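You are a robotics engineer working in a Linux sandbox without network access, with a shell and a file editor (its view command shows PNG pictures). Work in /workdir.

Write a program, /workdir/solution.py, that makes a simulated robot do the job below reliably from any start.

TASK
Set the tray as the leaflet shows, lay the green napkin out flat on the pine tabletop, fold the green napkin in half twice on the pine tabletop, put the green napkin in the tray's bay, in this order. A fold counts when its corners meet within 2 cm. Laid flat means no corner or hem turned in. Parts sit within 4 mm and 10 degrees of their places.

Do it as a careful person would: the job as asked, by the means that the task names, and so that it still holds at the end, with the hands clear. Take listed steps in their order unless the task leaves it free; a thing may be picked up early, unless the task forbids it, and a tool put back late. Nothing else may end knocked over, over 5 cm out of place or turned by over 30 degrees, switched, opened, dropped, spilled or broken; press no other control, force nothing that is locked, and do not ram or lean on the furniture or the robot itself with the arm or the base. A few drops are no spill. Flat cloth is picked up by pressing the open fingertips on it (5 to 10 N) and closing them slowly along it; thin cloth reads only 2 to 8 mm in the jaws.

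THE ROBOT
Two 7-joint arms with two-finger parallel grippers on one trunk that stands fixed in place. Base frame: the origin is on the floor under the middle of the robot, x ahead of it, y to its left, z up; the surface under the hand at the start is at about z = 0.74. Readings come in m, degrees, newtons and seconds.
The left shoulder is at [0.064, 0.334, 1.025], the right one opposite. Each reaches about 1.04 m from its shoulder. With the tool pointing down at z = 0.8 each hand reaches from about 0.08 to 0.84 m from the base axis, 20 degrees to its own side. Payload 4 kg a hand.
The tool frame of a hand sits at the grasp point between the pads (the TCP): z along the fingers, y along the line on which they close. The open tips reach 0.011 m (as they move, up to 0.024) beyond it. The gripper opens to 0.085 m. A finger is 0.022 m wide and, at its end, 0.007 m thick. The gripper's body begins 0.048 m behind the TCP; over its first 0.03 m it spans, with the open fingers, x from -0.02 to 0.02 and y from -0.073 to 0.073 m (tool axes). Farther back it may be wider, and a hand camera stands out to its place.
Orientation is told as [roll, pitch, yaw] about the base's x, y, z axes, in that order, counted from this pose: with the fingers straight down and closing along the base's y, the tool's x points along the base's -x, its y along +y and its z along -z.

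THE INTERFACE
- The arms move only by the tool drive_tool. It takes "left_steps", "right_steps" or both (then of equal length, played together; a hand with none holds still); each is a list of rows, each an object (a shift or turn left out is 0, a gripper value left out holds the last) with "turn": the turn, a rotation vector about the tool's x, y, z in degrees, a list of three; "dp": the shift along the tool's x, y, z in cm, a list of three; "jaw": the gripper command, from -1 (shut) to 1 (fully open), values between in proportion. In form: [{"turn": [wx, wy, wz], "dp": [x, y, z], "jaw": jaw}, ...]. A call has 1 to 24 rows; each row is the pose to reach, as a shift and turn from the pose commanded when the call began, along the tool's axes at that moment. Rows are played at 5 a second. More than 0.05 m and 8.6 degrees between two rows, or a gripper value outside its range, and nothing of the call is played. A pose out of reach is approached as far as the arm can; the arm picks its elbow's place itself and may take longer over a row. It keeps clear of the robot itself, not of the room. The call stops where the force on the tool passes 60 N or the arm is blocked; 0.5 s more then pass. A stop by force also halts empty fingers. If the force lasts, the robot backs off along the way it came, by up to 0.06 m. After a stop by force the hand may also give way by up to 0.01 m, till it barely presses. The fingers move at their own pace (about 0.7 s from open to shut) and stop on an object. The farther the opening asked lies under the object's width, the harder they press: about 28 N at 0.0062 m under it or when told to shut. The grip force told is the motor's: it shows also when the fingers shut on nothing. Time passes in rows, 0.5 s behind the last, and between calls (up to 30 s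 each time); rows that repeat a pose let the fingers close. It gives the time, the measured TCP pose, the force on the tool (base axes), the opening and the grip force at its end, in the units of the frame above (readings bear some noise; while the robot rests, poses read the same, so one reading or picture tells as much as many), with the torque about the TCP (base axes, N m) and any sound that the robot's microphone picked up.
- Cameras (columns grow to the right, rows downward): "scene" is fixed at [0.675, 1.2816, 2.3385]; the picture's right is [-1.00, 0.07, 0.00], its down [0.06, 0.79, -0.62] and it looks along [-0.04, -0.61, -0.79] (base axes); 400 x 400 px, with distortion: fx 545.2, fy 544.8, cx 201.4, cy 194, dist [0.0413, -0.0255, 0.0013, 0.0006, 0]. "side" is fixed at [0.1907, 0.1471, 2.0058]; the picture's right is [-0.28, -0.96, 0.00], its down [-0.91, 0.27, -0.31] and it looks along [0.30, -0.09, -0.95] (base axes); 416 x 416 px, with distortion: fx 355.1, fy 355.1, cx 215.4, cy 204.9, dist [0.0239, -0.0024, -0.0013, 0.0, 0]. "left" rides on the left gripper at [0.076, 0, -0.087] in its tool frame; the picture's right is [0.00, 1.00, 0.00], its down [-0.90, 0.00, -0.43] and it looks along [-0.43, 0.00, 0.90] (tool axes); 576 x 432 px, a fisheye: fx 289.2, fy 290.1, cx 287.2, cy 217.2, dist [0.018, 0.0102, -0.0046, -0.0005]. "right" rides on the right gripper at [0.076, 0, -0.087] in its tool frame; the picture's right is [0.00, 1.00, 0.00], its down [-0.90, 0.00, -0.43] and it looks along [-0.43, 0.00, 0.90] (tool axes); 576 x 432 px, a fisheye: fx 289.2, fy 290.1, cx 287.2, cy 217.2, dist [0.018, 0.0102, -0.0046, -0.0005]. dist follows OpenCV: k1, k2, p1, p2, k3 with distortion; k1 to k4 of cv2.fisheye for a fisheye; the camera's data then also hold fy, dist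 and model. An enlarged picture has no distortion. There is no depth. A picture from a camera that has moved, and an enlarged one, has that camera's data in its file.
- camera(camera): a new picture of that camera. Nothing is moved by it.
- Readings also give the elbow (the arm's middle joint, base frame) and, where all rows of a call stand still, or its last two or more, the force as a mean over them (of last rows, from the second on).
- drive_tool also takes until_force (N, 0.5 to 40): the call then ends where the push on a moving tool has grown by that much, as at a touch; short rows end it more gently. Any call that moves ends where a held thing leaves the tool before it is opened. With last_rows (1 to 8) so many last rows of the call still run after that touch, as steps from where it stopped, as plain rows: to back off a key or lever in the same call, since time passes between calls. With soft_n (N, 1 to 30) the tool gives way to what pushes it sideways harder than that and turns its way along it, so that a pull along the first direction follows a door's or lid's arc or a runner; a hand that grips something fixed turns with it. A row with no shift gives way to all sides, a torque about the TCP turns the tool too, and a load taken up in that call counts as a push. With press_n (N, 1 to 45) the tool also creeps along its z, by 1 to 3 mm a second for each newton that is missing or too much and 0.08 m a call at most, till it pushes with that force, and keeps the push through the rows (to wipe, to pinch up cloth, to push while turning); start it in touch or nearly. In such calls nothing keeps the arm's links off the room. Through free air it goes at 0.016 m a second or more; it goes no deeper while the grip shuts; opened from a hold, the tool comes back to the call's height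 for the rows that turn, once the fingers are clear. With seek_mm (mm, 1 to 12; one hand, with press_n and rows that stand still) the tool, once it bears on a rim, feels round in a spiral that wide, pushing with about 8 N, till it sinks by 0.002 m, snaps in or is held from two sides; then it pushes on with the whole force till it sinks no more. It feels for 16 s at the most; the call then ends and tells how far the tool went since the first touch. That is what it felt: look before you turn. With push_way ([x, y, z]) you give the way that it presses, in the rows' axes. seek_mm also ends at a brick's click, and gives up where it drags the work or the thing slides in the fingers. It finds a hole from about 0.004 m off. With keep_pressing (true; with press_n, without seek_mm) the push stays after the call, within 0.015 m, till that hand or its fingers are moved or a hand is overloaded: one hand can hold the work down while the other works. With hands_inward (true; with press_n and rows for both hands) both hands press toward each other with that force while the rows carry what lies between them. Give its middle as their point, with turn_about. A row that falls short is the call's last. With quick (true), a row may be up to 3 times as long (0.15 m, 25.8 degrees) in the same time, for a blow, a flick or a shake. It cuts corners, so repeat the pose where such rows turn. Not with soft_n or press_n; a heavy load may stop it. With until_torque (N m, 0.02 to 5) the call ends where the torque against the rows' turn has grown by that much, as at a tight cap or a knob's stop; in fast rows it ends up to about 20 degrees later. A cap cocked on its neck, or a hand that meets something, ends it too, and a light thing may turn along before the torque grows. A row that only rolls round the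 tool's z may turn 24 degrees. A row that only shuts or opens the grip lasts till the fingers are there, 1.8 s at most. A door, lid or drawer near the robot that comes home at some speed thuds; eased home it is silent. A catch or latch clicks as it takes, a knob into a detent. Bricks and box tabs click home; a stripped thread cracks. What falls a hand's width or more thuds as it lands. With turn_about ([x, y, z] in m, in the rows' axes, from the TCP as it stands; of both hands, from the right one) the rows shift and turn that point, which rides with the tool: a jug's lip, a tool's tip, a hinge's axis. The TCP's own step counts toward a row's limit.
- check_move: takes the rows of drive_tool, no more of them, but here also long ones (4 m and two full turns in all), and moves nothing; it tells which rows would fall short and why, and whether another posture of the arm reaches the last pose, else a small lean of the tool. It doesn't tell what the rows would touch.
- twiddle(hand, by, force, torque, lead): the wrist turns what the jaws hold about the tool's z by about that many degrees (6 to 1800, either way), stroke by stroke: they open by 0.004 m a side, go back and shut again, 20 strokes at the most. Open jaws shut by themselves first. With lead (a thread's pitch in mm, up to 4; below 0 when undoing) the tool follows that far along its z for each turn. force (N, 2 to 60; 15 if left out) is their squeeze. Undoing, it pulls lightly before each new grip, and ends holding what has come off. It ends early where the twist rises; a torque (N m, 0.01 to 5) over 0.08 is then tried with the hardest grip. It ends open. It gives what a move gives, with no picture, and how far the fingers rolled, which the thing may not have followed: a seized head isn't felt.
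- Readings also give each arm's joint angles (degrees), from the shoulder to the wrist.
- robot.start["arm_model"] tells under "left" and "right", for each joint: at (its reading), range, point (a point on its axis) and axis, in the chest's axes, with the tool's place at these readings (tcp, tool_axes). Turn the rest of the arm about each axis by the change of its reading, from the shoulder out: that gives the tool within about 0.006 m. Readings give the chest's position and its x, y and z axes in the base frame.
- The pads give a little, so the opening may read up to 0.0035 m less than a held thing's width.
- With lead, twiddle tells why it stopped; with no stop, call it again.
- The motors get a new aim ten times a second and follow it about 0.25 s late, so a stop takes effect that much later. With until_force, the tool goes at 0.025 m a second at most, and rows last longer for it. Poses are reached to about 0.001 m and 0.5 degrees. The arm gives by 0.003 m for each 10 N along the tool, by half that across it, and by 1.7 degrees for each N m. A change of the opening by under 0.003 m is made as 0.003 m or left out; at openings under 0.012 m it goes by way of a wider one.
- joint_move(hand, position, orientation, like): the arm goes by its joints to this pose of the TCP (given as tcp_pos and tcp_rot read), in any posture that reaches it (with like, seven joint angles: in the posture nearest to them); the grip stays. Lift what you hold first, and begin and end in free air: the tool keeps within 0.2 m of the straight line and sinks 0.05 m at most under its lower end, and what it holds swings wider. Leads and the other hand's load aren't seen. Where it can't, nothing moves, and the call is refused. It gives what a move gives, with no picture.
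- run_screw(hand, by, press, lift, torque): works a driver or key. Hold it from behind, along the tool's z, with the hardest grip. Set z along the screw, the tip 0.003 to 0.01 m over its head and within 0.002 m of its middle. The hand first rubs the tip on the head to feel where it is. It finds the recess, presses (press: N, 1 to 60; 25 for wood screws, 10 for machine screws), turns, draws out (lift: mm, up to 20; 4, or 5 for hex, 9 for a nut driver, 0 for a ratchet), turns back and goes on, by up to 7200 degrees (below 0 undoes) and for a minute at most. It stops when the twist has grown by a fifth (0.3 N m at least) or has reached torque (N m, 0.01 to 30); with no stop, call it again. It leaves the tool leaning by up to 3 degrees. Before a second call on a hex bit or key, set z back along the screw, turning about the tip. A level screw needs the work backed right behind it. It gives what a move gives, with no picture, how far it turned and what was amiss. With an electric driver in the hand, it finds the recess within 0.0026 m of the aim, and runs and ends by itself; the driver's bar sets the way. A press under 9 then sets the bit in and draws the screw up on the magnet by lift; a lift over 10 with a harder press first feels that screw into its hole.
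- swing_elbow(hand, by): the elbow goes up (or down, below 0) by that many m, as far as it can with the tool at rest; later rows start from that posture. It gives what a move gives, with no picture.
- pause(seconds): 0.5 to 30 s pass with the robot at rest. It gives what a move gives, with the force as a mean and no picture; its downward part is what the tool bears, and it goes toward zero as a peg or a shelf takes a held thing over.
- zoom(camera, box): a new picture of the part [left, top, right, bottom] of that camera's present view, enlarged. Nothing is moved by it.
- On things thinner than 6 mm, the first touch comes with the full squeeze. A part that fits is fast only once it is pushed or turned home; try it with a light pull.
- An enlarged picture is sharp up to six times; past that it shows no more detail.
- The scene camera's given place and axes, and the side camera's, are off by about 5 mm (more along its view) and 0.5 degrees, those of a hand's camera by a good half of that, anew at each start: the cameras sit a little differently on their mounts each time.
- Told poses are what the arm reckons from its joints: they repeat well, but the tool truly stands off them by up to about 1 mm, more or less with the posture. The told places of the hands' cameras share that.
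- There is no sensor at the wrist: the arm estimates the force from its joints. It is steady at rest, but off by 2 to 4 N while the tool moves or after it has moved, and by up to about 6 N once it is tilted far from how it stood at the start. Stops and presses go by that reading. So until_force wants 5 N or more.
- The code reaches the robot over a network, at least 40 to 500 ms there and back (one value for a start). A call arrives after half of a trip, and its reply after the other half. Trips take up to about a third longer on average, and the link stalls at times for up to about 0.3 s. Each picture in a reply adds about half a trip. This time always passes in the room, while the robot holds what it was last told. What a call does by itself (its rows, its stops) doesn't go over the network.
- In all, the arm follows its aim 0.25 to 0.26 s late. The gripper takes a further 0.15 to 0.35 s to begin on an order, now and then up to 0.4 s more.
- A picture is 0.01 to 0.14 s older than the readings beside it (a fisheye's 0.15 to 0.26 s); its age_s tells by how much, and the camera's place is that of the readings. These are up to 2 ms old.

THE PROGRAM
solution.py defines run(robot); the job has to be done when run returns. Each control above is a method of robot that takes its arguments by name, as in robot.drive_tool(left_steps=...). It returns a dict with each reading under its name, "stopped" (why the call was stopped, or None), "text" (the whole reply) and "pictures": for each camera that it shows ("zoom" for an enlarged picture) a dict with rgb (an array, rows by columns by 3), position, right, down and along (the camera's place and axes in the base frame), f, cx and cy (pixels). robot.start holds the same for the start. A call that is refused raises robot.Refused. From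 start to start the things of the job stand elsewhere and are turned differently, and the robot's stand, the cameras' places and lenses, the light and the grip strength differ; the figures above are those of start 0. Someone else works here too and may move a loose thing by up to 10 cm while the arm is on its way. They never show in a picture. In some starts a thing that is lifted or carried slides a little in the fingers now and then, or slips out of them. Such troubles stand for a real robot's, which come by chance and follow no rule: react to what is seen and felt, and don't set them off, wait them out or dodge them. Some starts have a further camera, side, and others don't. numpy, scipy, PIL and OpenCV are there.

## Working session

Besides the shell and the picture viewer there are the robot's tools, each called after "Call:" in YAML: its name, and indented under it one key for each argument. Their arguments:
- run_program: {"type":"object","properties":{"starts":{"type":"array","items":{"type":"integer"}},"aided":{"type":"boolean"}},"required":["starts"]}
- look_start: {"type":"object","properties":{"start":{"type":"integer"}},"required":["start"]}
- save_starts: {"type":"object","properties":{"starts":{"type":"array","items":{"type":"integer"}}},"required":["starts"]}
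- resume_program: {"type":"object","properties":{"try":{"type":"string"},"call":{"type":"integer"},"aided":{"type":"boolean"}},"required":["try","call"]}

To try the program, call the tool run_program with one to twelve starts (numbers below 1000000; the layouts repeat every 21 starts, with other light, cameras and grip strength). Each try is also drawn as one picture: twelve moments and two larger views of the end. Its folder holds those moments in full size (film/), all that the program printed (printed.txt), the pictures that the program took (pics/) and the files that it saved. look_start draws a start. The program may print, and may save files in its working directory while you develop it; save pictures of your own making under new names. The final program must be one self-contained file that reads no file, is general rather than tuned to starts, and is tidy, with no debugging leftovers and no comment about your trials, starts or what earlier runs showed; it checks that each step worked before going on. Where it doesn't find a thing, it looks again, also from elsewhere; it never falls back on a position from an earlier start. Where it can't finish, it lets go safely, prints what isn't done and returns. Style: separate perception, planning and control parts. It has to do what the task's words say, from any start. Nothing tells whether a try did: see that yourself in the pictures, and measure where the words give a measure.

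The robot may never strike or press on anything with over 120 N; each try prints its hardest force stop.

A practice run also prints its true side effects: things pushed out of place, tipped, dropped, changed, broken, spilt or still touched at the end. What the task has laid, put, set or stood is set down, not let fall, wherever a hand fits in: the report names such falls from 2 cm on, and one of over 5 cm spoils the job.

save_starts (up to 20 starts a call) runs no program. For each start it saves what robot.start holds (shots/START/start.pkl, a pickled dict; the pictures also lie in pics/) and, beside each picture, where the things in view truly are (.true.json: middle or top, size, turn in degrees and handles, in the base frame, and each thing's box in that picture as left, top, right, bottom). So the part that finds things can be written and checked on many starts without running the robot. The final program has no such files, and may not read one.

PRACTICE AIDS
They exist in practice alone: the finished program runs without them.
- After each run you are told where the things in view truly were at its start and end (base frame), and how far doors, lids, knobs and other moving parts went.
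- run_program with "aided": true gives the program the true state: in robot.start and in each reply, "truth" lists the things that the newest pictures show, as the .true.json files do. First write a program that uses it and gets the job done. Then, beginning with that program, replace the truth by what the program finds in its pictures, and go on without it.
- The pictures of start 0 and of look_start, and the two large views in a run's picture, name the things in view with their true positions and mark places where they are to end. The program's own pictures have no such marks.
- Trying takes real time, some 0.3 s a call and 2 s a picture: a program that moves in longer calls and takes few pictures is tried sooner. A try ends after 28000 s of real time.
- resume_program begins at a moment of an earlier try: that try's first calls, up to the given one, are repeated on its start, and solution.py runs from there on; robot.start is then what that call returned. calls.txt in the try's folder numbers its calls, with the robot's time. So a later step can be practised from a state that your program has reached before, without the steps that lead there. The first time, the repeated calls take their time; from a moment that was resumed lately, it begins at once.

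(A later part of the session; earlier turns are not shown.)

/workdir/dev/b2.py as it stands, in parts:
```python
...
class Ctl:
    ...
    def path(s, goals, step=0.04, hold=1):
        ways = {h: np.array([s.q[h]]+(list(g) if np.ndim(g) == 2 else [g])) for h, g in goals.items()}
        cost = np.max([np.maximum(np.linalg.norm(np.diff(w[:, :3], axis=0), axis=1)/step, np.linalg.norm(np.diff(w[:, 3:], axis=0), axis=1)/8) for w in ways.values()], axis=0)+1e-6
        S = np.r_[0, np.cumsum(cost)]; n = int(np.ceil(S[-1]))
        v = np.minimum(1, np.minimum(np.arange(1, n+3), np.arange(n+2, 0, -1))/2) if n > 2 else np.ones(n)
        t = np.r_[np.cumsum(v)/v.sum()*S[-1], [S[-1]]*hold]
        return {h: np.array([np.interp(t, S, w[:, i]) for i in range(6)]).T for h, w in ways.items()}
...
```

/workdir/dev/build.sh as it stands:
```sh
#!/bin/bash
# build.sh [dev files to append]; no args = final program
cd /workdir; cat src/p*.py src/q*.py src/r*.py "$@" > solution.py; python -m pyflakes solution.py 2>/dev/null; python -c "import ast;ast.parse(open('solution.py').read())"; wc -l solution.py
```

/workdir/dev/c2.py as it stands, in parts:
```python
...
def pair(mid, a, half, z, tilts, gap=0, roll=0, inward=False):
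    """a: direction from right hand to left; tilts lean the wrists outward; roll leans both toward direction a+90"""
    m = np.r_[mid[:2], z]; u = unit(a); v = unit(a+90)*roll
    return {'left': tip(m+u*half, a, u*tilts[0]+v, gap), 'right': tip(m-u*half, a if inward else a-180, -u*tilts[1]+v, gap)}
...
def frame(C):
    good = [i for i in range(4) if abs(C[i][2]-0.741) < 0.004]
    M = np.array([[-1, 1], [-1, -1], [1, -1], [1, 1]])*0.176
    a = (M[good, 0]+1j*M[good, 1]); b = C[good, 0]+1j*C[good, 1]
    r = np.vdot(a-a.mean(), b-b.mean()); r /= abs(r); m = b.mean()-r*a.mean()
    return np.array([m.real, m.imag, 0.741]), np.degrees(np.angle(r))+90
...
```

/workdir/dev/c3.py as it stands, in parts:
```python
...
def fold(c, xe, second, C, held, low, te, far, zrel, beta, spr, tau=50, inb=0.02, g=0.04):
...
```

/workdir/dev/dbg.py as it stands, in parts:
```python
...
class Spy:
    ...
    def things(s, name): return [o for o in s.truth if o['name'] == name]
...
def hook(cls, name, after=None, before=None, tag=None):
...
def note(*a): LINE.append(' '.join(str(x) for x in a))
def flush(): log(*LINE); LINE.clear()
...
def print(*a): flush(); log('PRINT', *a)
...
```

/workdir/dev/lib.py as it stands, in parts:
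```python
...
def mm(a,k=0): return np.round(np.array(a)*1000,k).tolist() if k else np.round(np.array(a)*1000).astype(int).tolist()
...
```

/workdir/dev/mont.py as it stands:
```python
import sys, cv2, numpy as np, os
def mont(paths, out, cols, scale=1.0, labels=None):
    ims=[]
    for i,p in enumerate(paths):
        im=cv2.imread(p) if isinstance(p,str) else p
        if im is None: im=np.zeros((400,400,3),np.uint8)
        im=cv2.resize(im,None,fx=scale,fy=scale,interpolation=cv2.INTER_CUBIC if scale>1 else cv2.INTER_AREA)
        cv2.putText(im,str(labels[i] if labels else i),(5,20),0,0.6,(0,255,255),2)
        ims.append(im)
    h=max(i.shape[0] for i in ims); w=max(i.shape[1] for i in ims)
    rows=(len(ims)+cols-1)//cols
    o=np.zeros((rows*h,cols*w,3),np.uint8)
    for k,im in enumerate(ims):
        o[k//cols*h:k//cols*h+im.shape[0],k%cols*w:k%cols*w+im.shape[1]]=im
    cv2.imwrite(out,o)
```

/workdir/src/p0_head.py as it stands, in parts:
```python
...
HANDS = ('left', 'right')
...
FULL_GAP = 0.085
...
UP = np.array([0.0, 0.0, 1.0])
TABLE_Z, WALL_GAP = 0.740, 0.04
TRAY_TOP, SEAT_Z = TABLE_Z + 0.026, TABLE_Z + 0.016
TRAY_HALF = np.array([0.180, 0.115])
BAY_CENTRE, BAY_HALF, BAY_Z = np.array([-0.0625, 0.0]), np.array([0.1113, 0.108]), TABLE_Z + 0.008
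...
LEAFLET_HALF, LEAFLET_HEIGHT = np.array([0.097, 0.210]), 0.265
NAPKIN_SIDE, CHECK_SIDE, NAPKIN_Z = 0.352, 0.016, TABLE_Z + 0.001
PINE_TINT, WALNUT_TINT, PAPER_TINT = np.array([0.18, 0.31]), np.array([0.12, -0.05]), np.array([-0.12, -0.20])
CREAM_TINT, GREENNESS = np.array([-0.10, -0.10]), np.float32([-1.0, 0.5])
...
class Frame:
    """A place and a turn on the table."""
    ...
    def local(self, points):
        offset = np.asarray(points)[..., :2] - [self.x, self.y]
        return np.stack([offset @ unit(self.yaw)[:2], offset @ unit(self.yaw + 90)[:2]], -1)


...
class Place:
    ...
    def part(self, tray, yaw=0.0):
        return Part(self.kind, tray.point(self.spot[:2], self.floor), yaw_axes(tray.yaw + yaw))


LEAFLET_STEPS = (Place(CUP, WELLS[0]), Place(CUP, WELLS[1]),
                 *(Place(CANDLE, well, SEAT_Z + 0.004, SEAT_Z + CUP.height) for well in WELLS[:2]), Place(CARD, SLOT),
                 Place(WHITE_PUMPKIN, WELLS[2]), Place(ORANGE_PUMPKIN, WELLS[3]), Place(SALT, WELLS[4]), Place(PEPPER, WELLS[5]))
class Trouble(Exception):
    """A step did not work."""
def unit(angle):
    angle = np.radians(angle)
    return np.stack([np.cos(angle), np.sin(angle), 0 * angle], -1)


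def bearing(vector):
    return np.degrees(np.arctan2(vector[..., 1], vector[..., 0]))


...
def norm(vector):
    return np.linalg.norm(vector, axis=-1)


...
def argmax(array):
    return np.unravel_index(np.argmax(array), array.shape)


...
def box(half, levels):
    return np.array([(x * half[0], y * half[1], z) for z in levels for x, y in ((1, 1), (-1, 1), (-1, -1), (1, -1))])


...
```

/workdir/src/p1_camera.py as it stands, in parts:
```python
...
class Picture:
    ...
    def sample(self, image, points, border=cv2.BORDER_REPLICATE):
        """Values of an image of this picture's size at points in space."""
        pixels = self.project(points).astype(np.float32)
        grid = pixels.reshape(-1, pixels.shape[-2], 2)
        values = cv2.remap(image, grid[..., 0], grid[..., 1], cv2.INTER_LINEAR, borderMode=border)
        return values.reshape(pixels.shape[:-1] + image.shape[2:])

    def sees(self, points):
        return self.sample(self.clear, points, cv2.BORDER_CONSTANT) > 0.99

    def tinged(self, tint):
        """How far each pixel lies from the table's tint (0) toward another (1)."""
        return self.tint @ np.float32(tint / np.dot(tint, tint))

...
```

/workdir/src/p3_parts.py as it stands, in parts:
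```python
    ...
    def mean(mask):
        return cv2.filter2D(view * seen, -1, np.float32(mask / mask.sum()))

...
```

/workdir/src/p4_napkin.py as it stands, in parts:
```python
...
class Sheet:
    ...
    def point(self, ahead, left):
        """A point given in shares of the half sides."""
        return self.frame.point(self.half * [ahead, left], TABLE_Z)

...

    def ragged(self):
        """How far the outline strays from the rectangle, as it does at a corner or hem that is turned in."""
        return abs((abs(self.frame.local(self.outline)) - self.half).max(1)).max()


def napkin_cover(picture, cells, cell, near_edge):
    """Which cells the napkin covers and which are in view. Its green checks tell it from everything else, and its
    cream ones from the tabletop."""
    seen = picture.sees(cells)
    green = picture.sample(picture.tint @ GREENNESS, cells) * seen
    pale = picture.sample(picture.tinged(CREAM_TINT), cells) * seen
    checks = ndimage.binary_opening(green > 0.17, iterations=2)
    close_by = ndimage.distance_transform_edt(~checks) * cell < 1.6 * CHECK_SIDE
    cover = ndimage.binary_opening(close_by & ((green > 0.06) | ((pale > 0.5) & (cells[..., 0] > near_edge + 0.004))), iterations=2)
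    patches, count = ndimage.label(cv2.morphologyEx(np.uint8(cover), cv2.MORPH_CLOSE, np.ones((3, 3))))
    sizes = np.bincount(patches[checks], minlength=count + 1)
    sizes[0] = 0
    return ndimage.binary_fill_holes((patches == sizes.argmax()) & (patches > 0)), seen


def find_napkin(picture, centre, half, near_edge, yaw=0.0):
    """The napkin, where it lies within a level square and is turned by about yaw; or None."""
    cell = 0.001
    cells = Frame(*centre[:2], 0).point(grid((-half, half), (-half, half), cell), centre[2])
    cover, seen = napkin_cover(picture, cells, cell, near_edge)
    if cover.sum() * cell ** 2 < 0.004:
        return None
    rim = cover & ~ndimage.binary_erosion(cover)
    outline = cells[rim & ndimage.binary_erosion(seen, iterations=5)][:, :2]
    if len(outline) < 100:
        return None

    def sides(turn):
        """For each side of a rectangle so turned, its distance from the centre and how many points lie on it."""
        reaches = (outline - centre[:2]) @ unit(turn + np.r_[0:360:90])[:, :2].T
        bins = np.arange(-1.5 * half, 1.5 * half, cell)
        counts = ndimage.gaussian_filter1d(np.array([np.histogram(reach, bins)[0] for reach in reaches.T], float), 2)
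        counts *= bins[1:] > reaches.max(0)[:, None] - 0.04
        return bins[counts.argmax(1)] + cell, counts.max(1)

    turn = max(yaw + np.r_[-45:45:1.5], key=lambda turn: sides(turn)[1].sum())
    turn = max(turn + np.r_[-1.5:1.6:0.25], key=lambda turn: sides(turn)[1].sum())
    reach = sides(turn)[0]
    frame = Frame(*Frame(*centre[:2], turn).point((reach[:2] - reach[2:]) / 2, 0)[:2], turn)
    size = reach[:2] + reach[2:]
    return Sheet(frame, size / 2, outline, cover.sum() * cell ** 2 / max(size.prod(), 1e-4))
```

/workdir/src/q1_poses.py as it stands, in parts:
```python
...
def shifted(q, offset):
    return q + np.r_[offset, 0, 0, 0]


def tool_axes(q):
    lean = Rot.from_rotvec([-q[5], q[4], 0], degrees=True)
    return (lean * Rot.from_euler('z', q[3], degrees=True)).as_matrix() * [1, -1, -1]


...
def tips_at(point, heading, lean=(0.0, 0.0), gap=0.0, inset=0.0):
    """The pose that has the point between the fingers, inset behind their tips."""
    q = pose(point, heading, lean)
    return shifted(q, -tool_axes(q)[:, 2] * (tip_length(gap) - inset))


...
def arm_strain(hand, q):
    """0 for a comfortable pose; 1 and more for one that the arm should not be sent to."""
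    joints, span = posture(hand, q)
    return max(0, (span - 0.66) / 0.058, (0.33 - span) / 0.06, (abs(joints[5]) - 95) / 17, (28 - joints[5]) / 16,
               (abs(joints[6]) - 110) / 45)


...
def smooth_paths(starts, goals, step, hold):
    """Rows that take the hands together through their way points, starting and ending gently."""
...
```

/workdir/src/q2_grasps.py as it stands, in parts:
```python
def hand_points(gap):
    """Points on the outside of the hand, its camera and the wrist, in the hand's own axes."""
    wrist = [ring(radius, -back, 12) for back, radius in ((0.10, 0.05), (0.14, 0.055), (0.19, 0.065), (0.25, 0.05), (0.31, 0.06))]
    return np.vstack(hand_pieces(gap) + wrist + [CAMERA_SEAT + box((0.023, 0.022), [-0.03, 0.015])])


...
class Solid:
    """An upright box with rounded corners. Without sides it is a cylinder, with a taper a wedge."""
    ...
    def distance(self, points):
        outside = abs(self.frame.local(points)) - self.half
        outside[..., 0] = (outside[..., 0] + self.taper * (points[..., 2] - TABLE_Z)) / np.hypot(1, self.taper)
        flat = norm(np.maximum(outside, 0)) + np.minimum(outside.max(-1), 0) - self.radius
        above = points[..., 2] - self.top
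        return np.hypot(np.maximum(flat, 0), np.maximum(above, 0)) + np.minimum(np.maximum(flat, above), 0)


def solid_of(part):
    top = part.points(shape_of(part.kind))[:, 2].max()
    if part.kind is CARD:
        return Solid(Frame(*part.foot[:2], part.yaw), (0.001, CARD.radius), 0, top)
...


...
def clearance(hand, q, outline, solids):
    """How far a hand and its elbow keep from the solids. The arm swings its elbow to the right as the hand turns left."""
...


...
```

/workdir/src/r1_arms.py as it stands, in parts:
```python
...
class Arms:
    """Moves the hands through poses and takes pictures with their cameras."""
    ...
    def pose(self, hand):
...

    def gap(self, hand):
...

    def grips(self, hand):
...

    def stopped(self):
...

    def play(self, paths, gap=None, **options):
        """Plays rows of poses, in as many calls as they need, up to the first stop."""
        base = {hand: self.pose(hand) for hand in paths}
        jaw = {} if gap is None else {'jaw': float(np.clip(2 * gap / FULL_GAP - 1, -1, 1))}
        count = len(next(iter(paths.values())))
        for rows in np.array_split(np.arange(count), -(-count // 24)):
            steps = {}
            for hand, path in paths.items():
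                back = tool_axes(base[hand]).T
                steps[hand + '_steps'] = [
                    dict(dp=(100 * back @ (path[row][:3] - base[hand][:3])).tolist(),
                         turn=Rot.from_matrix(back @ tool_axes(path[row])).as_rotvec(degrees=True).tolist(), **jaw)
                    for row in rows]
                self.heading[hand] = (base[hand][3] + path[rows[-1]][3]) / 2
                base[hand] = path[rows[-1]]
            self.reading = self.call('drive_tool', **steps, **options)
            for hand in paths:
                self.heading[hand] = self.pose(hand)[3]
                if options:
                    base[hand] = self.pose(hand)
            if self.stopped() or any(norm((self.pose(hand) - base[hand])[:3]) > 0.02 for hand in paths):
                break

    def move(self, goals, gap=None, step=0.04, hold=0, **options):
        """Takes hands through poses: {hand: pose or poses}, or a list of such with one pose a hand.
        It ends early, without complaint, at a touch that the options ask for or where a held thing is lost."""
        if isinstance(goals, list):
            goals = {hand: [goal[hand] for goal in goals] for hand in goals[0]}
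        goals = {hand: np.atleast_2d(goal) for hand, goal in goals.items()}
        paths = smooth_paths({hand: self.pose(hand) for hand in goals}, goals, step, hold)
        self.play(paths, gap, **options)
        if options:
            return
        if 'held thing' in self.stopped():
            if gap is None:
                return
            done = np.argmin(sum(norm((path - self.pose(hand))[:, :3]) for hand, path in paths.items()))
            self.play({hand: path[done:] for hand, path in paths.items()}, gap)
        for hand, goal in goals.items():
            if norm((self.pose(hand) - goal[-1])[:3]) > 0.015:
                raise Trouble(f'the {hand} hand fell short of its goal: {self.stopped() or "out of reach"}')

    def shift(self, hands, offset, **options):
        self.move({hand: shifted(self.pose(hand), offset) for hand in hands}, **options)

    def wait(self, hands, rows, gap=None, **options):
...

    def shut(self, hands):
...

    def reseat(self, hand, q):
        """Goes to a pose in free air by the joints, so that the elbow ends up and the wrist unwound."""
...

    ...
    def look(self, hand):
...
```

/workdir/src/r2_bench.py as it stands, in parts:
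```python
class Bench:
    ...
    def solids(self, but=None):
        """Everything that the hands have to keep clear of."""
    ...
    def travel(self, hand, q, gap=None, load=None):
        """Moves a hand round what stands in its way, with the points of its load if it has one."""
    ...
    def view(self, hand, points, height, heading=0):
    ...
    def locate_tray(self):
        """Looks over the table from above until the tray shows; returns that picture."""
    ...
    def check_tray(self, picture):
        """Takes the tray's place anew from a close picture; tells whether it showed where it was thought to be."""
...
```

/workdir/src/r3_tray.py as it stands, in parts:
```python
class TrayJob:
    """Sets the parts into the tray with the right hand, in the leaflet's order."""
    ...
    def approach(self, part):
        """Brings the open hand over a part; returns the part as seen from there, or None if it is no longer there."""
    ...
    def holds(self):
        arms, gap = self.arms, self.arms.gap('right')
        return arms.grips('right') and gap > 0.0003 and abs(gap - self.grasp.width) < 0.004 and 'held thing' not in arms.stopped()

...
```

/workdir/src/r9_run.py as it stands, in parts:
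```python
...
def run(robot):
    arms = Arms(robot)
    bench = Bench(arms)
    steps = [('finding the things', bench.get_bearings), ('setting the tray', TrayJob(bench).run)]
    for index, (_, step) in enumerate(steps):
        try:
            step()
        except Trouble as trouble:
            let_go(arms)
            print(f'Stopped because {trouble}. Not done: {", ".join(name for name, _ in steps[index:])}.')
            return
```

View /workdir/dev/a.png

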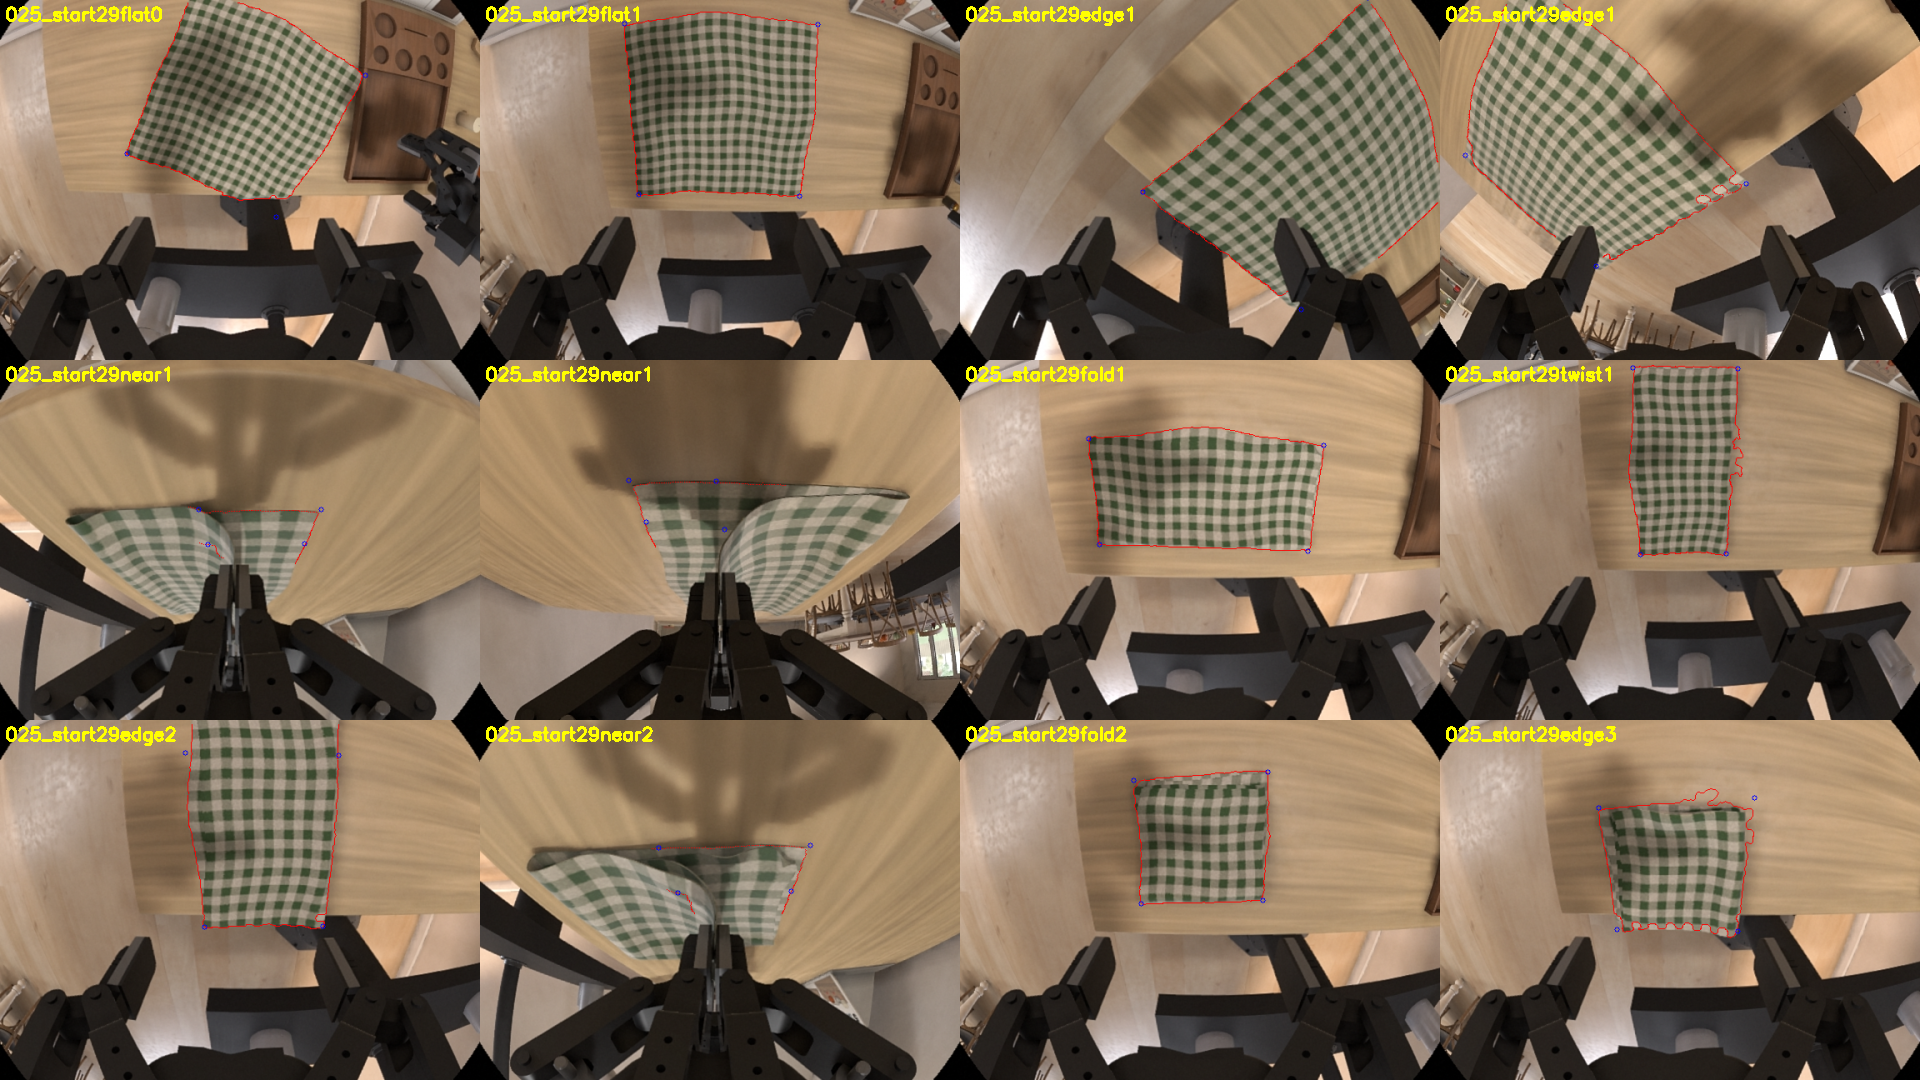

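```bash
cd /workdir; python - <<'E'
p='/workdir/src/p4_napkin.py'; s=open(p).read()
a=s.index('def napkin_cover'); b=s.index('def find_napkin')
s=s[:a]+'''def napkin_cover(picture, cells, cell, near_edge):
    """Which cells the napkin covers and which are in view. Its green checks tell it from everything else, and its
    cream ones from the tabletop round it."""
    seen = picture.sees(cells)
    green = picture.sample(picture.tint @ GREENNESS, cells) * seen
    pale = picture.sample(picture.tinged(CREAM_TINT), cells)
    checks = ndimage.binary_opening(green > 0.17, iterations=2)
    close_by = ndimage.distance_transform_edt(~checks) * cell < 1.6 * CHECK_SIDE
    on_table = seen & (cells[..., 0] > near_edge + 0.004)
    bare = np.float32(on_table & ~close_by)
    sheen = cv2.blur(np.clip(pale, 0, 0.8) * bare, (81, 81)) / (cv2.blur(bare, (81, 81)) + 1e-3)
    cover = ndimage.binary_opening(close_by & ((green > 0.06) | (on_table & (pale > 0.5 + 0.7 * sheen))), iterations=2)
    cover = cv2.morphologyEx(np.uint8(cover), cv2.MORPH_CLOSE, cv2.getStructuringElement(cv2.MORPH_ELLIPSE, (33, 33)))
    patches, count = ndimage.label(cover)
    sizes = np.bincount(patches[checks], minlength=count + 1)
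    return ndimage.binary_fill_holes((patches == sizes.argmax()) & (patches > 0)), seen


'''+s[b:]
open(p,'w').write(s)

p='/workdir/src/r1_arms.py'; s=open(p).read()
a=s.index('    def move('); b=s.index('    def shift(')
s=s[:a]+'''    def move(self, goals, gap=None, step=0.04, hold=0, **options):
        """Takes hands through poses: {hand: pose or poses}, or a list of such with one pose a hand. It ends early,
        without complaint, at a touch that the options ask for or, unless a gap is set, where a held thing is lost."""
        if isinstance(goals, list):
            goals = {hand: [goal[hand] for goal in goals] for hand in goals[0]}
        goals = {hand: np.atleast_2d(goal) for hand, goal in goals.items()}
        paths = smooth_paths({hand: self.pose(hand) for hand in goals}, goals, step, hold)
        for _ in range(4):
            self.play(paths, gap, **options)
            if gap is None or not self.lost():
                break
            done = np.argmin(sum(norm((path - self.pose(hand)) / [1, 1, 1, 300, 300, 300]) for hand, path in paths.items()))
            paths = {hand: path[done:] for hand, path in paths.items()}
        for hand, goal in goals.items():
            if norm((self.pose(hand) - goal[-1])[:3]) > 0.015 and not (options or self.lost()):
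                raise Trouble(f'the {hand} hand fell short of its goal: {self.stopped() or "out of reach"}')

'''+s[b:]
s=s.replace('''    def play(self''','''    def lost(self):
        return 'held thing' in self.stopped()

    def play(self''',1)
open(p,'w').write(s)
p='/workdir/src/r3_tray.py'; s=open(p).read()
s=s.replace("and 'held thing' not in arms.stopped()","and not arms.lost()")
open(p,'w').write(s)
E
cat > src/q3_folds.py <<'E'


# The napkin is moved about under pressing fingertips. To be lifted, its near hem is slid just over the table's
# edge, where the fingers take it by its faces; they then turn it upright and lay it over.

PAIR_GAP, SINGLE_GAP, HEM_GAP = 0.06, 0.075, 0.04
SIDE = {'left': 1, 'right': -1}
HEM_INSET = 0.02


def press_pose(point, heading, gap, lean=(0.0, 0.0)):
    """The pose that has the open fingertips just touching the napkin."""
    q = tips_at(np.r_[point[:2], NAPKIN_Z], heading, lean, gap)
    return shifted(q, abs(tool_axes(q)[2]) @ [0.009, 0.005, 0] * UP)


def pair_poses(frame, spot, spacing, tilt):
    """Both hands on the napkin, to the left and right of a spot on it, their wrists leaning apart."""
    tilts = {'left': 5, 'right': tilt}
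    return {hand: press_pose(frame.point(np.add(spot, (0, side * spacing / 2)), 0), frame.yaw + side * 90, PAIR_GAP,
                             tilts[hand] * unit(frame.yaw + side * 90)) for hand, side in SIDE.items()}


def plan_drag(frames, ahead, solids):
    """Poses in which both hands take the open napkin through some places, pressing as far apart as there is room for."""
    outline = hand_points(PAIR_GAP)

    def cost(way):
        strain = max(arm_strain(hand, shifted(q, rise * UP)) for pair in way for hand, q in pair.items() for rise in (0, 0.1))
        return max(0.3, strain) + 200 * max(0, 0.008 - min(clearance('right', pair['right'], outline, solids) for pair in way))

    ways = [(back + narrower + tilt / 1000, [pair_poses(frame, (ahead - back, narrower / 2), 0.24 - narrower, tilt) for frame in frames])
            for back, narrower, tilt in product((0, 0.03, 0.06), (0, 0.04, 0.08), (20, 33))]
    return min(ways, key=lambda way: 6 * way[0] + cost(way[1]))[1]


def hem_pose(hand, point, near_edge, turned=0.0, tilt=50, gap=0.0):
    """The pose that has the fingertips on the hem: across it as it lies (turned = 0), or holding it upright (1)."""
    side, slant = SIDE[hand], (56 if near_edge < 0.29 else 50)
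    lying = np.r_[side * (90 - slant), tilt * unit(180 - side * slant)[:2]]
    angles = lying + turned * (np.array([side * 90, 0, side * 37]) - lying)
    return tips_at(point, angles[0], angles[1:], gap)


def hem_approach(grips, near_edge):
    """Poses that bring the hands from above to just short of their grips, and the poses at the grips."""
    return [{hand: hem_pose(hand, grip + [ahead, 0, rise], near_edge, 0, tilt, 0.02) for hand, grip in grips.items()}
            for ahead, rise, tilt in ((0.10, 0.12, 40), (-0.02, 0.05, 50), (-0.032, 0, 50), (0, 0, 50))]


def hem_poses(point, spacing, near_edge, turned=1.0, skew=0.0):
    """Both hands holding the hem, to the left and right of a point."""
    return {hand: hem_pose(hand, point + side * np.array([skew, spacing / 2, 0]), near_edge, turned) for hand, side in SIDE.items()}


def fold_arc(y, spacing, near_edge):
    """Poses that lift the hem until it is turned over and bring it most of the way to the far hem."""
    return [hem_poses(np.array([near_edge + ahead, y, NAPKIN_Z + rise]), spacing, near_edge, turned) for ahead, rise, turned in (
        (0, 0.025, 0), (0.01, 0.10, 0.4), (0.02, 0.19, 0.7), (0.04, 0.18, 0.85), (0.08, 0.13, 1), (0.15, 0.075, 1), (0.18, 0.045, 1))]


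def first_landing(targets, spacing, near_edge):
    """Where the hands let go so that the held corners settle on the lower ones, given where their grips belong.
    The hem falls forward as it is released, and it can only be shifted sideways by skewing the fold."""
    middle, skew = (targets['left'] + targets['right']) / 2, (targets['left'] - targets['right'])[0] / 2
    return middle, skew
E
cat > dev/t12.py <<'E'
from lib import *
# camera clearance at fold-1 release over tray
for tx,ty in ((.495,-.02),(.645,-.02),(.495,-.22)):
  for dy in (.39,.41,.43):
    ne=tx-.225; tray=Frame(tx,ty,0); S=[Solid(tray,TRAY_HALF,0,TRAY_TOP)]+[solid_of(p.part(tray)) for p in LEAFLET_STEPS]
    q=hem_poses(np.array([ne+.2,ty+dy,.753]),.318,ne)['right']; pts=q[:3]+hand_points(0)@tool_axes(q).T
    arc=fold_arc(ty+dy,.318,ne); ap=hem_approach({'left':np.array([ne,ty+dy+.156,.74]),'right':np.array([ne,ty+dy-.156,.74])},ne)
    print(tx,ty,dy,mm(min(s.distance(pts).min() for s in S)),[round(arm_strain('right',w['right']),1) for w in ap+arc],[round(arm_strain('left',w['left']),1) for w in ap+arc])
E
python dev/t12.py;  python dev/t11.py 025_start29 edge,twist | cut -c1-120
```

```text
0.495 -0.02 0.39 4 [2.2, 4.5, 4.9, 4.9, 4.7, 3.0, 1.0, 0.5, 0.2, 0, 0] [0, 0, 0, 0, 0, 0, 0, 0, 0, 0, 0]
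0.495 -0.02 0.41 4 [2.1, 4.3, 4.7, 4.7, 4.5, 2.9, 1.0, 0.5, 0.2, 0.0, 0] [0, 0, 0, 0, 0, 0, 0, 0, 0, 0, 0]
0.495 -0.02 0.43 19 [2.1, 4.2, 4.5, 4.5, 4.3, 2.7, 1.0, 0.5, 0.2, 0.0, 0] [0, 0, 0, 0, 0, 0, 0, 0, 0, 0, 0]
0.645 -0.02 0.39 4 [1.5, 4.0, 4.4, 4.3, 4.1, 2.5, 0.2, 0, 0, 0, 0] [0, 0, 0, 0, 0, 0, 0, 0, 0, 0, 0.1]
0.645 -0.02 0.41 4 [1.4, 3.8, 4.2, 4.1, 3.9, 2.3, 0.2, 0, 0, 0, 0] [0, 0, 0, 0, 0, 0, 0, 0, 0, 0, 0.3]
0.645 -0.02 0.43 19 [1.2, 3.7, 4.1, 3.9, 3.8, 2.2, 0.2, 0, 0, 0, 0] [0, 0, 0, 0, 0, 0, 0, 0, 0, 0.2, 0.5]
0.495 -0.22 0.39 4 [3.2, 7.6, 8.5, 8.2, 8.1, 4.5, 0.8, 0.4, 0, 0, 0] [1.0, 2.0, 1.9, 1.8, 1.8, 1.4, 0.2, 0, 0, 0, 0]
0.495 -0.22 0.41 4 [3.1, 7.1, 7.8, 7.7, 7.5, 4.4, 0.6, 0.2, 0, 0, 0] [0.8, 1.7, 1.6, 1.4, 1.5, 1.1, 0.0, 0, 0, 0, 0]
0.495 -0.22 0.43 19 [3.0, 6.6, 7.3, 7.2, 7.0, 4.2, 0.5, 0.1, 0, 0, 0] [0.6, 1.4, 1.2, 1.1, 1.2, 0.8, 0, 0, 0, 0, 0]
025_start29 edge1 l yaw 0.5 [346, 352] 0.833 15 [[0, 2], [6, -8], [7, 0], [1, 2]] 0.39
025_start29 edge1 r yaw -1.5 [352, 352] 0.91 22 [[9, 3], [1, 4], [9, -1], [12, 5]] 0.33
025_start29 twist1 l yaw -0.8 [348, 173] 1.016 10 [[0, 4], [15, 16], [2, 6], [1, 11]] 0.32
025_start29 edge2 l yaw 1.2 [234, 175] 1.183 39 [[0, 2], [-102, 20], [-114, 9], [1, 9]] 0.32
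025_start29 edge3 l yaw 0.5 [172, 180] 1.01 16 [[3, 12], [-9, 19], [-2, 6], [-6, 17]] 0.39
```

```bash
cd /workdir; python - <<'E'
p='/workdir/src/q3_folds.py'; s=open(p).read()
a=s.index('def first_landing')
s=s[:a]+'''def mirrored(grip, held_corner, lower_corner):
    """Where a point near a held corner belongs once the fold is made."""
    return lower_corner + (grip - held_corner) * [-1, 1, 0]


def first_landing(targets, y, spacing, near_edge):
    """Where the hands let go of the first fold, given where their grips belong. The hem falls forward as it is
    released, and it cannot be shifted sideways without being skewed, so the two errors are shared."""
    middle, skew = (targets['left'] + targets['right']) / 2, (targets['left'] - targets['right'])[0] / 2
    share = (skew - (middle[1] - y)) / 2 + 0.002
    return hem_poses(np.array([middle[0] - 0.015, y - share - 0.002, TABLE_Z + 0.013]), spacing, near_edge, skew=0.9 * share - 0.001)


def second_landing(targets, y, spacing, near_edge):
    """The same for the second fold, where all corners lie by the left hand."""
    return hem_poses(np.r_[targets['left'][:2] + [-0.014, 0.005 - spacing / 2], TABLE_Z + 0.017], spacing, near_edge)


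LAY = dict(x0=0.098, x1=-0.058, z0=0.165, z1=0.024, power=1.25)


def bay_way(y, spacing, near_edge, tray):
    """Poses that carry the folded napkin, hanging, over the far side of the bay, and poses that lay it down from there."""
    def over_bay(ahead, rise):
        return hem_poses(tray.point(BAY_CENTRE + [ahead, 0], TABLE_Z + rise), spacing, near_edge)

    lift = [hem_poses(np.array([near_edge + ahead, y, TABLE_Z + rise]), spacing, near_edge, turned)
            for ahead, rise, turned in ((0, 0.028, 0), (0.05, 0.12, 0.5), (0.16, 0.21, 1))]
    carry = [over_bay(0.015, 0.21), over_bay(LAY['x0'], 0.21), over_bay(LAY['x0'], 0.175)]
    return lift + carry, [over_bay(LAY['x0'] + (LAY['x1'] - LAY['x0']) * k, LAY['z0'] + (LAY['z1'] - LAY['z0']) * k ** LAY['power']) for k in np.linspace(0, 1, 9)]
'''
open(p,'w').write(s)

p='/workdir/src/r9_run.py'; s=open(p).read()
s=s.replace('''    steps = [('finding the things', bench.get_bearings), ('setting the tray', TrayJob(bench).run)]
''','''    napkin = NapkinJob(bench)
    steps = [('finding the things', bench.get_bearings), ('setting the tray', TrayJob(bench).run),
             ('laying the napkin flat', napkin.lay_flat), ('the first fold', napkin.first_fold),
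             ('the second fold', napkin.second_fold), ('putting the napkin in the bay', napkin.put_in_bay)]
''')
open(p,'w').write(s)
p='/workdir/src/p0_head.py'; s=open(p).read()
s=s.replace("PINE_TINT, WALNUT", "OPEN, HALVED, QUARTERED = np.array([0.350, 0.350]), np.array([0.350, 0.175]), np.array([0.175, 0.175])\nPINE_TINT, WALNUT",1)
s=s.replace("NAPKIN_SIDE, CHECK_SIDE, NAPKIN_Z = 0.352, 0.016,","CHECK_SIDE, NAPKIN_Z = 0.016,")
open(p,'w').write(s)
E
cat > src/r4_napkin.py <<'E'


class NapkinJob:
    """Lays the napkin flat, folds it twice and puts it into the bay."""

    def __init__(self, bench):
        self.bench, self.arms = bench, bench.arms
        self.sheet = None

    @property
    def edge(self):
        return self.bench.near_edge

    def lay_flat(self):
        """Draws the napkin square onto a free part of the table, until all of it lies there flat."""
        tray = self.bench.tray
        goal = Frame(self.edge + 0.21, max(0.35 if self.edge < 0.34 else 0.30, tray.y + 0.42), 0)
        self.survey(self.sheet.frame if self.sheet else Frame(self.edge + 0.19, tray.y + 0.36, 0), OPEN)
        for _ in range(5):
            now = self.sheet.frame
            if self.sheet.is_flat(OPEN) and abs(now.yaw) < 3 and abs(now.y - goal.y) < 0.015 and now.x > goal.x - 0.02:
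                return
            self.drag([now, Frame(max(now.x, goal.x), now.y + np.clip(goal.y - now.y, -0.02, 0.06), now.yaw), goal], 0)
            self.survey(goal, OPEN)
        raise Trouble('the napkin does not lie flat')

    def first_fold(self):
        for _ in range(4):
            self.bring_to_edge(OPEN, 0.0125)
            corners = {hand: self.sheet.corner(-1, side) for hand, side in SIDE.items()}
            grips = {hand: np.array([self.edge - 0.0025, corners[hand][1] - side * HEM_INSET, TABLE_Z]) for hand, side in SIDE.items()}
            if self.fold(grips, corners, 0.006, first_landing):
                return self.check_fold(OPEN, HALVED[::-1])
            self.lay_flat()
        raise Trouble('the hands could not keep hold of the hem')

    def second_fold(self):
        """Turns the halved napkin so that its open side is on the left, and folds its near end over."""
        edge, now = self.edge, self.sheet.frame
        y = np.interp(edge, [0.27, 0.42], [0.42, 0.35])
        pivot = max(y - 0.08, self.bench.tray.y + 0.325)
        self.slide(now, [Frame(edge + 0.17, pivot, now.yaw), Frame(edge + 0.21, pivot, 30), Frame(edge + 0.22, pivot + 0.01, 60),
                         Frame(edge + 0.22, pivot + 0.025, 90), Frame(edge + 0.21, y, 90)], -90)
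        self.survey(Frame(edge + 0.21, y, 0), HALVED)
        for _ in range(4):
            self.bring_to_edge(HALVED, 0.0155)
            corner = self.sheet.corner(-1, 1)
            if self.fold(self.grips_by(corner, 0.125, (0, 0.003)), {'left': corner}, 0.002, second_landing):
                return self.check_fold(HALVED, QUARTERED)
            self.survey(self.sheet.frame, HALVED)
        raise Trouble('the hands could not keep hold of the hem')

    def put_in_bay(self):
        """Turns the folded napkin so that its corners are near and left, takes it there and lays it into the bay."""
        now = self.sheet.frame
        turned = Frame(self.edge + 0.15, now.y, 90)
        self.slide(now, [replace(turned, yaw=now.yaw), turned], -45)
        self.survey(replace(turned, yaw=0), QUARTERED)
        self.look_at_tray()
        for _ in range(4):
            self.bring_to_edge(QUARTERED, 0.0155)
            grips = self.grips_by(self.sheet.corner(-1, 1), 0.10, (0.001, 0.006))
            if self.take_hem(grips, HEM_GAP + 0.01):
                carry, lay = bay_way((grips['left'][1] + grips['right'][1]) / 2, 0.10, self.edge, self.bench.tray)
                self.arms.move(carry, 0.0, step=0.025, hold=3)
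                self.arms.move(lay, 0.0, step=0.016, hold=1)
                self.release(0.022)
                return self.check_bay()
            self.survey(self.sheet.frame, QUARTERED)
        raise Trouble('the hands could not take the folded napkin')

    def stand_by(self):
        """The pose in which the right hand waits, out of the left one's way."""
        return pose([self.edge + 0.15, -0.10, 0.97], -60, (0, -15))

    def survey(self, guess, size):
        """Looks at the napkin from above, again from elsewhere if it is not where or what it should be."""
        if norm(self.arms.pose('right') - self.stand_by()) > 1:
            self.bench.travel('right', self.stand_by(), FULL_GAP)
        self.sheet, height = None, 0.12 + max(size)
        for turn in (0, 90, -90, 0):
            middle = guess.point((0, 0), NAPKIN_Z)
            self.bench.view('left', guess.point(box(size / 2 + 0.01, [0]), TABLE_Z), height)
            sheet = find_napkin(self.arms.look('left'), middle, max(size) / 2 + 0.18, self.edge)
            if sheet and abs(2 * sheet.half - size).max() < 0.035 and norm(sheet.middle - middle) < 0.06:
                self.sheet = sheet
                return
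            guess = sheet.frame if sheet else Frame(*(middle + 0.2 * unit(turn))[:2], 0)
            height += 0.03
        raise Trouble('the napkin does not show in the shape that it should have')

    def press_along(self, way, gap):
        """Presses the open fingertips on the napkin at the first poses and takes it along through the others."""
        def raised(rise):
            return {hand: shifted(q, rise * UP) for hand, q in way[0].items()}

        arms = self.arms
        arms.move([raised(0.12), raised(0.05), raised(0.002)], gap)
        arms.wait(way[0], 3, press_n=6)
        level = [{hand: shifted(q, (arms.pose(hand) - q)[2] * UP) for hand, q in poses.items()} for poses in way[1:]]
        arms.move(level, gap, step=0.018, press_n=6)
        arms.shift(way[0], 0.05 * UP, gap=gap)

    def drag(self, frames, ahead):
        """Takes the open napkin through some places under both hands."""
        self.press_along(plan_drag(frames, ahead, self.bench.solids()), PAIR_GAP)

    def slide(self, start, frames, heading, spot=(0, 0)):
        """Takes the folded napkin through some places under the left hand."""
        self.press_along([{'left': press_pose(frame.point(spot, 0), frame.yaw + heading, SINGLE_GAP)} for frame in [start] + frames], SINGLE_GAP)

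    def bring_to_edge(self, size, overhang):
        """Slides the napkin until its near hem stands over the table's edge."""
        for _ in range(5):
            left, right = (self.sheet.corner(-1, side) for side in (1, -1))
            excess = self.edge - overhang - np.array([left[0], right[0]])
            if abs(excess[0]) < 0.004 and abs(excess[1]) < (0.004 if size is OPEN else 0.007):
                return
            hem = Frame(*(left + right)[:2] / 2, bearing(left - right) - 90)
            goal = Frame(self.edge - overhang, hem.y, 0)
            if size is OPEN:
                self.drag([hem, goal], 0.13)
            else:
                self.slide(hem, [replace(hem, yaw=0), goal], 0, (min(0.11, size[0] * 0.45), 0))
            self.survey(replace(goal, x=goal.x + size[0] / 2), size)
        raise Trouble("the napkin could not be brought to the table's edge")

    def grips_by(self, corner, spacing, rises):
        return {hand: np.array([self.edge - 0.0025, corner[1] - HEM_INSET - away, TABLE_Z + rise])
                for hand, away, rise in zip(HANDS, (0, spacing), rises)}

    def holds(self):
        return all(self.arms.grips(hand) and self.arms.gap(hand) > 0.0005 for hand in HANDS)

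    def take_hem(self, grips, gap):
        """Shuts both hands on the hem where it stands over the edge; backs off again if either misses it."""
        *approach, final = hem_approach(grips, self.edge)
        self.arms.reseat('right', self.stand_by())
        self.arms.move(approach, gap, hold=1)
        self.arms.move(final, gap, step=0.012, hold=1)
        self.arms.shut(HANDS)
        if not self.holds():
            self.back_off(approach, gap)
            return False
        return True

    def back_off(self, approach, gap):
        self.arms.wait(HANDS, 3, gap)
        self.arms.move(approach[::-1], gap, step=0.025)

    def fold(self, grips, corners, stretch, landing):
        """Lays the near hem over onto the far one; tells whether the hands had hold of it all the way."""
        if not self.take_hem(grips, HEM_GAP):
            return False
        y, spacing = (grips['left'][1] + grips['right'][1]) / 2, grips['left'][1] - grips['right'][1] + stretch
        arc = fold_arc(y, spacing, self.edge)
        self.arms.move(arc, 0.0, step=0.02, hold=1)
        if not self.holds():
            self.arms.move(arc[-2::-1], 0.0, step=0.02)
            self.back_off(hem_approach(grips, self.edge)[:-1], HEM_GAP)
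            return False
        targets = {hand: mirrored(grips[hand], corner, self.far_corner(hand, corner[1])) for hand, corner in corners.items()}
        self.arms.move(landing(targets, y, spacing, self.edge), 0.0, step=0.01, hold=1)
        self.release(0.018)
        return True

    def far_corner(self, hand, y):
        """The lower layer's far corner on a hand's side, as that hand's camera shows it during a fold."""
        guess = np.array([self.edge + 0.245, y, NAPKIN_Z])
        for _ in range(3):
            sheet = find_napkin(self.arms.look(hand), guess, 0.09, self.edge)
            if sheet and abs(sheet.frame.yaw) < 15 and norm(sheet.corner(1, SIDE[hand]) - guess) < 0.05:
                return sheet.corner(1, SIDE[hand])
            self.arms.shift(HANDS, [-0.015, 0, 0.01], gap=0.0, step=0.01, hold=1)
        raise Trouble("the napkin's far corner does not show")

    def release(self, gap):
        """Opens the fingers a little and draws them off the hem."""
        arms = self.arms
        arms.wait(HANDS, 4, gap)
        arms.move({hand: shifted(arms.pose(hand), -0.036 * tool_axes(arms.pose(hand))[:, 2]) for hand in HANDS}, gap, step=0.012)
        arms.shift(HANDS, 0.08 * UP, gap=gap, hold=1)

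    def check_fold(self, before, after):
        self.survey(Frame(self.edge + 0.16, self.sheet.frame.y, 0), after)

    def look_at_tray(self):
        self.bench.view('right', self.bench.tray.point(box(TRAY_HALF, [0]), TRAY_TOP), 0.33)
        picture = self.arms.look('right')
        if not self.bench.check_tray(picture):
            picture = self.bench.locate_tray()
        self.bench.travel('right', self.stand_by(), FULL_GAP)
        return picture

    def check_bay(self):
        self.arms.move({'left': pose([self.edge + 0.13, 0.3, 1.0], 60), 'right': self.stand_by()}, FULL_GAP)
        picture, tray = self.look_at_tray(), self.bench.tray
        self.sheet = find_napkin(picture, tray.point(BAY_CENTRE, BAY_Z + 0.008), 0.2, 9)
        if not self.sheet or (abs(tray.local(self.sheet.outline) - BAY_CENTRE) > BAY_HALF + 0.005).any():
            raise Trouble('the napkin does not lie within the bay')
E
python - <<'E'
p='/workdir/src/p4_napkin.py'; s=open(p).read()
a=s.index('    def ragged'); b=s.index('def napkin_cover')
s=s[:a]+'''    def ragged(self):
        """How far the outline strays from the rectangle, as it does at a corner or hem that is turned in."""
        return abs((abs(self.frame.local(self.outline)) - self.half).max(1)).max()

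    def is_flat(self, size):
        """Whether it has its full size and all its corners."""
        tips = [norm(self.outline - self.corner(*signs)[:2]).min() for signs in product((-1, 1), repeat=2)]
        return abs(2 * self.half - size).max() < 0.012 and self.ragged() < 0.018 and max(tips) < 0.012


'''+s[b:]
open(p,'w').write(s)
E
cat > dev/cl.py <<'E'

# ---- cloth harness ----
def tnap():
    o = SPY.things('green napkin'); return np.array(o[0]['own_corners']) if o else None
def spread(C): return mm(max(norm(a-b) for a in C for b in C))
def peek(s, tag):
    old = SPY.tag; SPY.tag = tag; s.arms.look('left'); SPY.tag = old; return tnap()
def _surv(s, r, b, *a):
    h = s.sheet; C = tnap(); O = np.array([s.edge, 0, NAPKIN_Z])
    note('| S', mm([h.frame.x-s.edge, h.frame.y]), round(h.frame.yaw, 1), mm(2*h.half), 'rag', mm(h.ragged()), 'ov', mm([s.edge-h.corner(-1, k)[0] for k in (1, -1)]))
    if C is not None and C[:, 0].min() < s.edge: note('true', mm(np.sort(s.edge-C[:, 0])[::-1][:2]))
hook(NapkinJob, 'survey', _surv, tag='survey')
hook(NapkinJob, 'take_hem', lambda s, r, b, *a: note('hem', mm([s.arms.gap(h) for h in HANDS], 1), '' if r else 'MISS'), tag='hem')
def _far(s, r, b, hand, y):
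    C = tnap()
    if C is not None: note('far', mm(r[0]-s.edge), *[mm((r-c)[:2]) for c in C if norm(c-r) < 0.03])
hook(NapkinJob, 'far_corner', _far, tag='near')
for nm in ('lay_flat', 'first_fold', 'second_fold', 'put_in_bay'):
    def _aft(s, r, b, nm=nm):
        C = tnap()
        if C is not None:
            if nm == 'first_fold': note('ERR1', mm(C[3]-C[0]), mm(C[2]-C[1]))
            if nm == 'second_fold': note('ERR2', spread(C), mm((C-C.mean(0))[:, :2]))
            if nm == 'put_in_bay': note('END', spread(C), mm(C-s.bench.tray.point(BAY_CENTRE, BAY_Z)), mm(s.bench.tray.local(s.sheet.middle)-BAY_CENTRE), mm(2*s.sheet.half), SPY.things('green napkin')[0].get('top_z'))
        note('t%d' % SPY.last['time'], 'n%d' % SPY.n); flush()
    hook(NapkinJob, nm, _aft, lambda s, nm=nm: note(nm, 'k%d' % (SPY.k+1)), tag=nm)
_wait = Arms.move
def _mv(s, goals, gap=None, step=0.04, hold=0, **k):
    _wait(s, goals, gap, step, hold, **k)
    if SPY.tag == 'hem' and hold == 1 and step == 0.04:
        for h in HANDS: s.look(h)
Arms.move = _mv
E
cat > dev/notray.py <<'E'
TrayJob.run = lambda s: s.bench.filled.extend(LEAFLET_STEPS)
E
dev/build.sh dev/dbg.py dev/cl.py dev/notray.py
```

```text
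1676 solution.py
```

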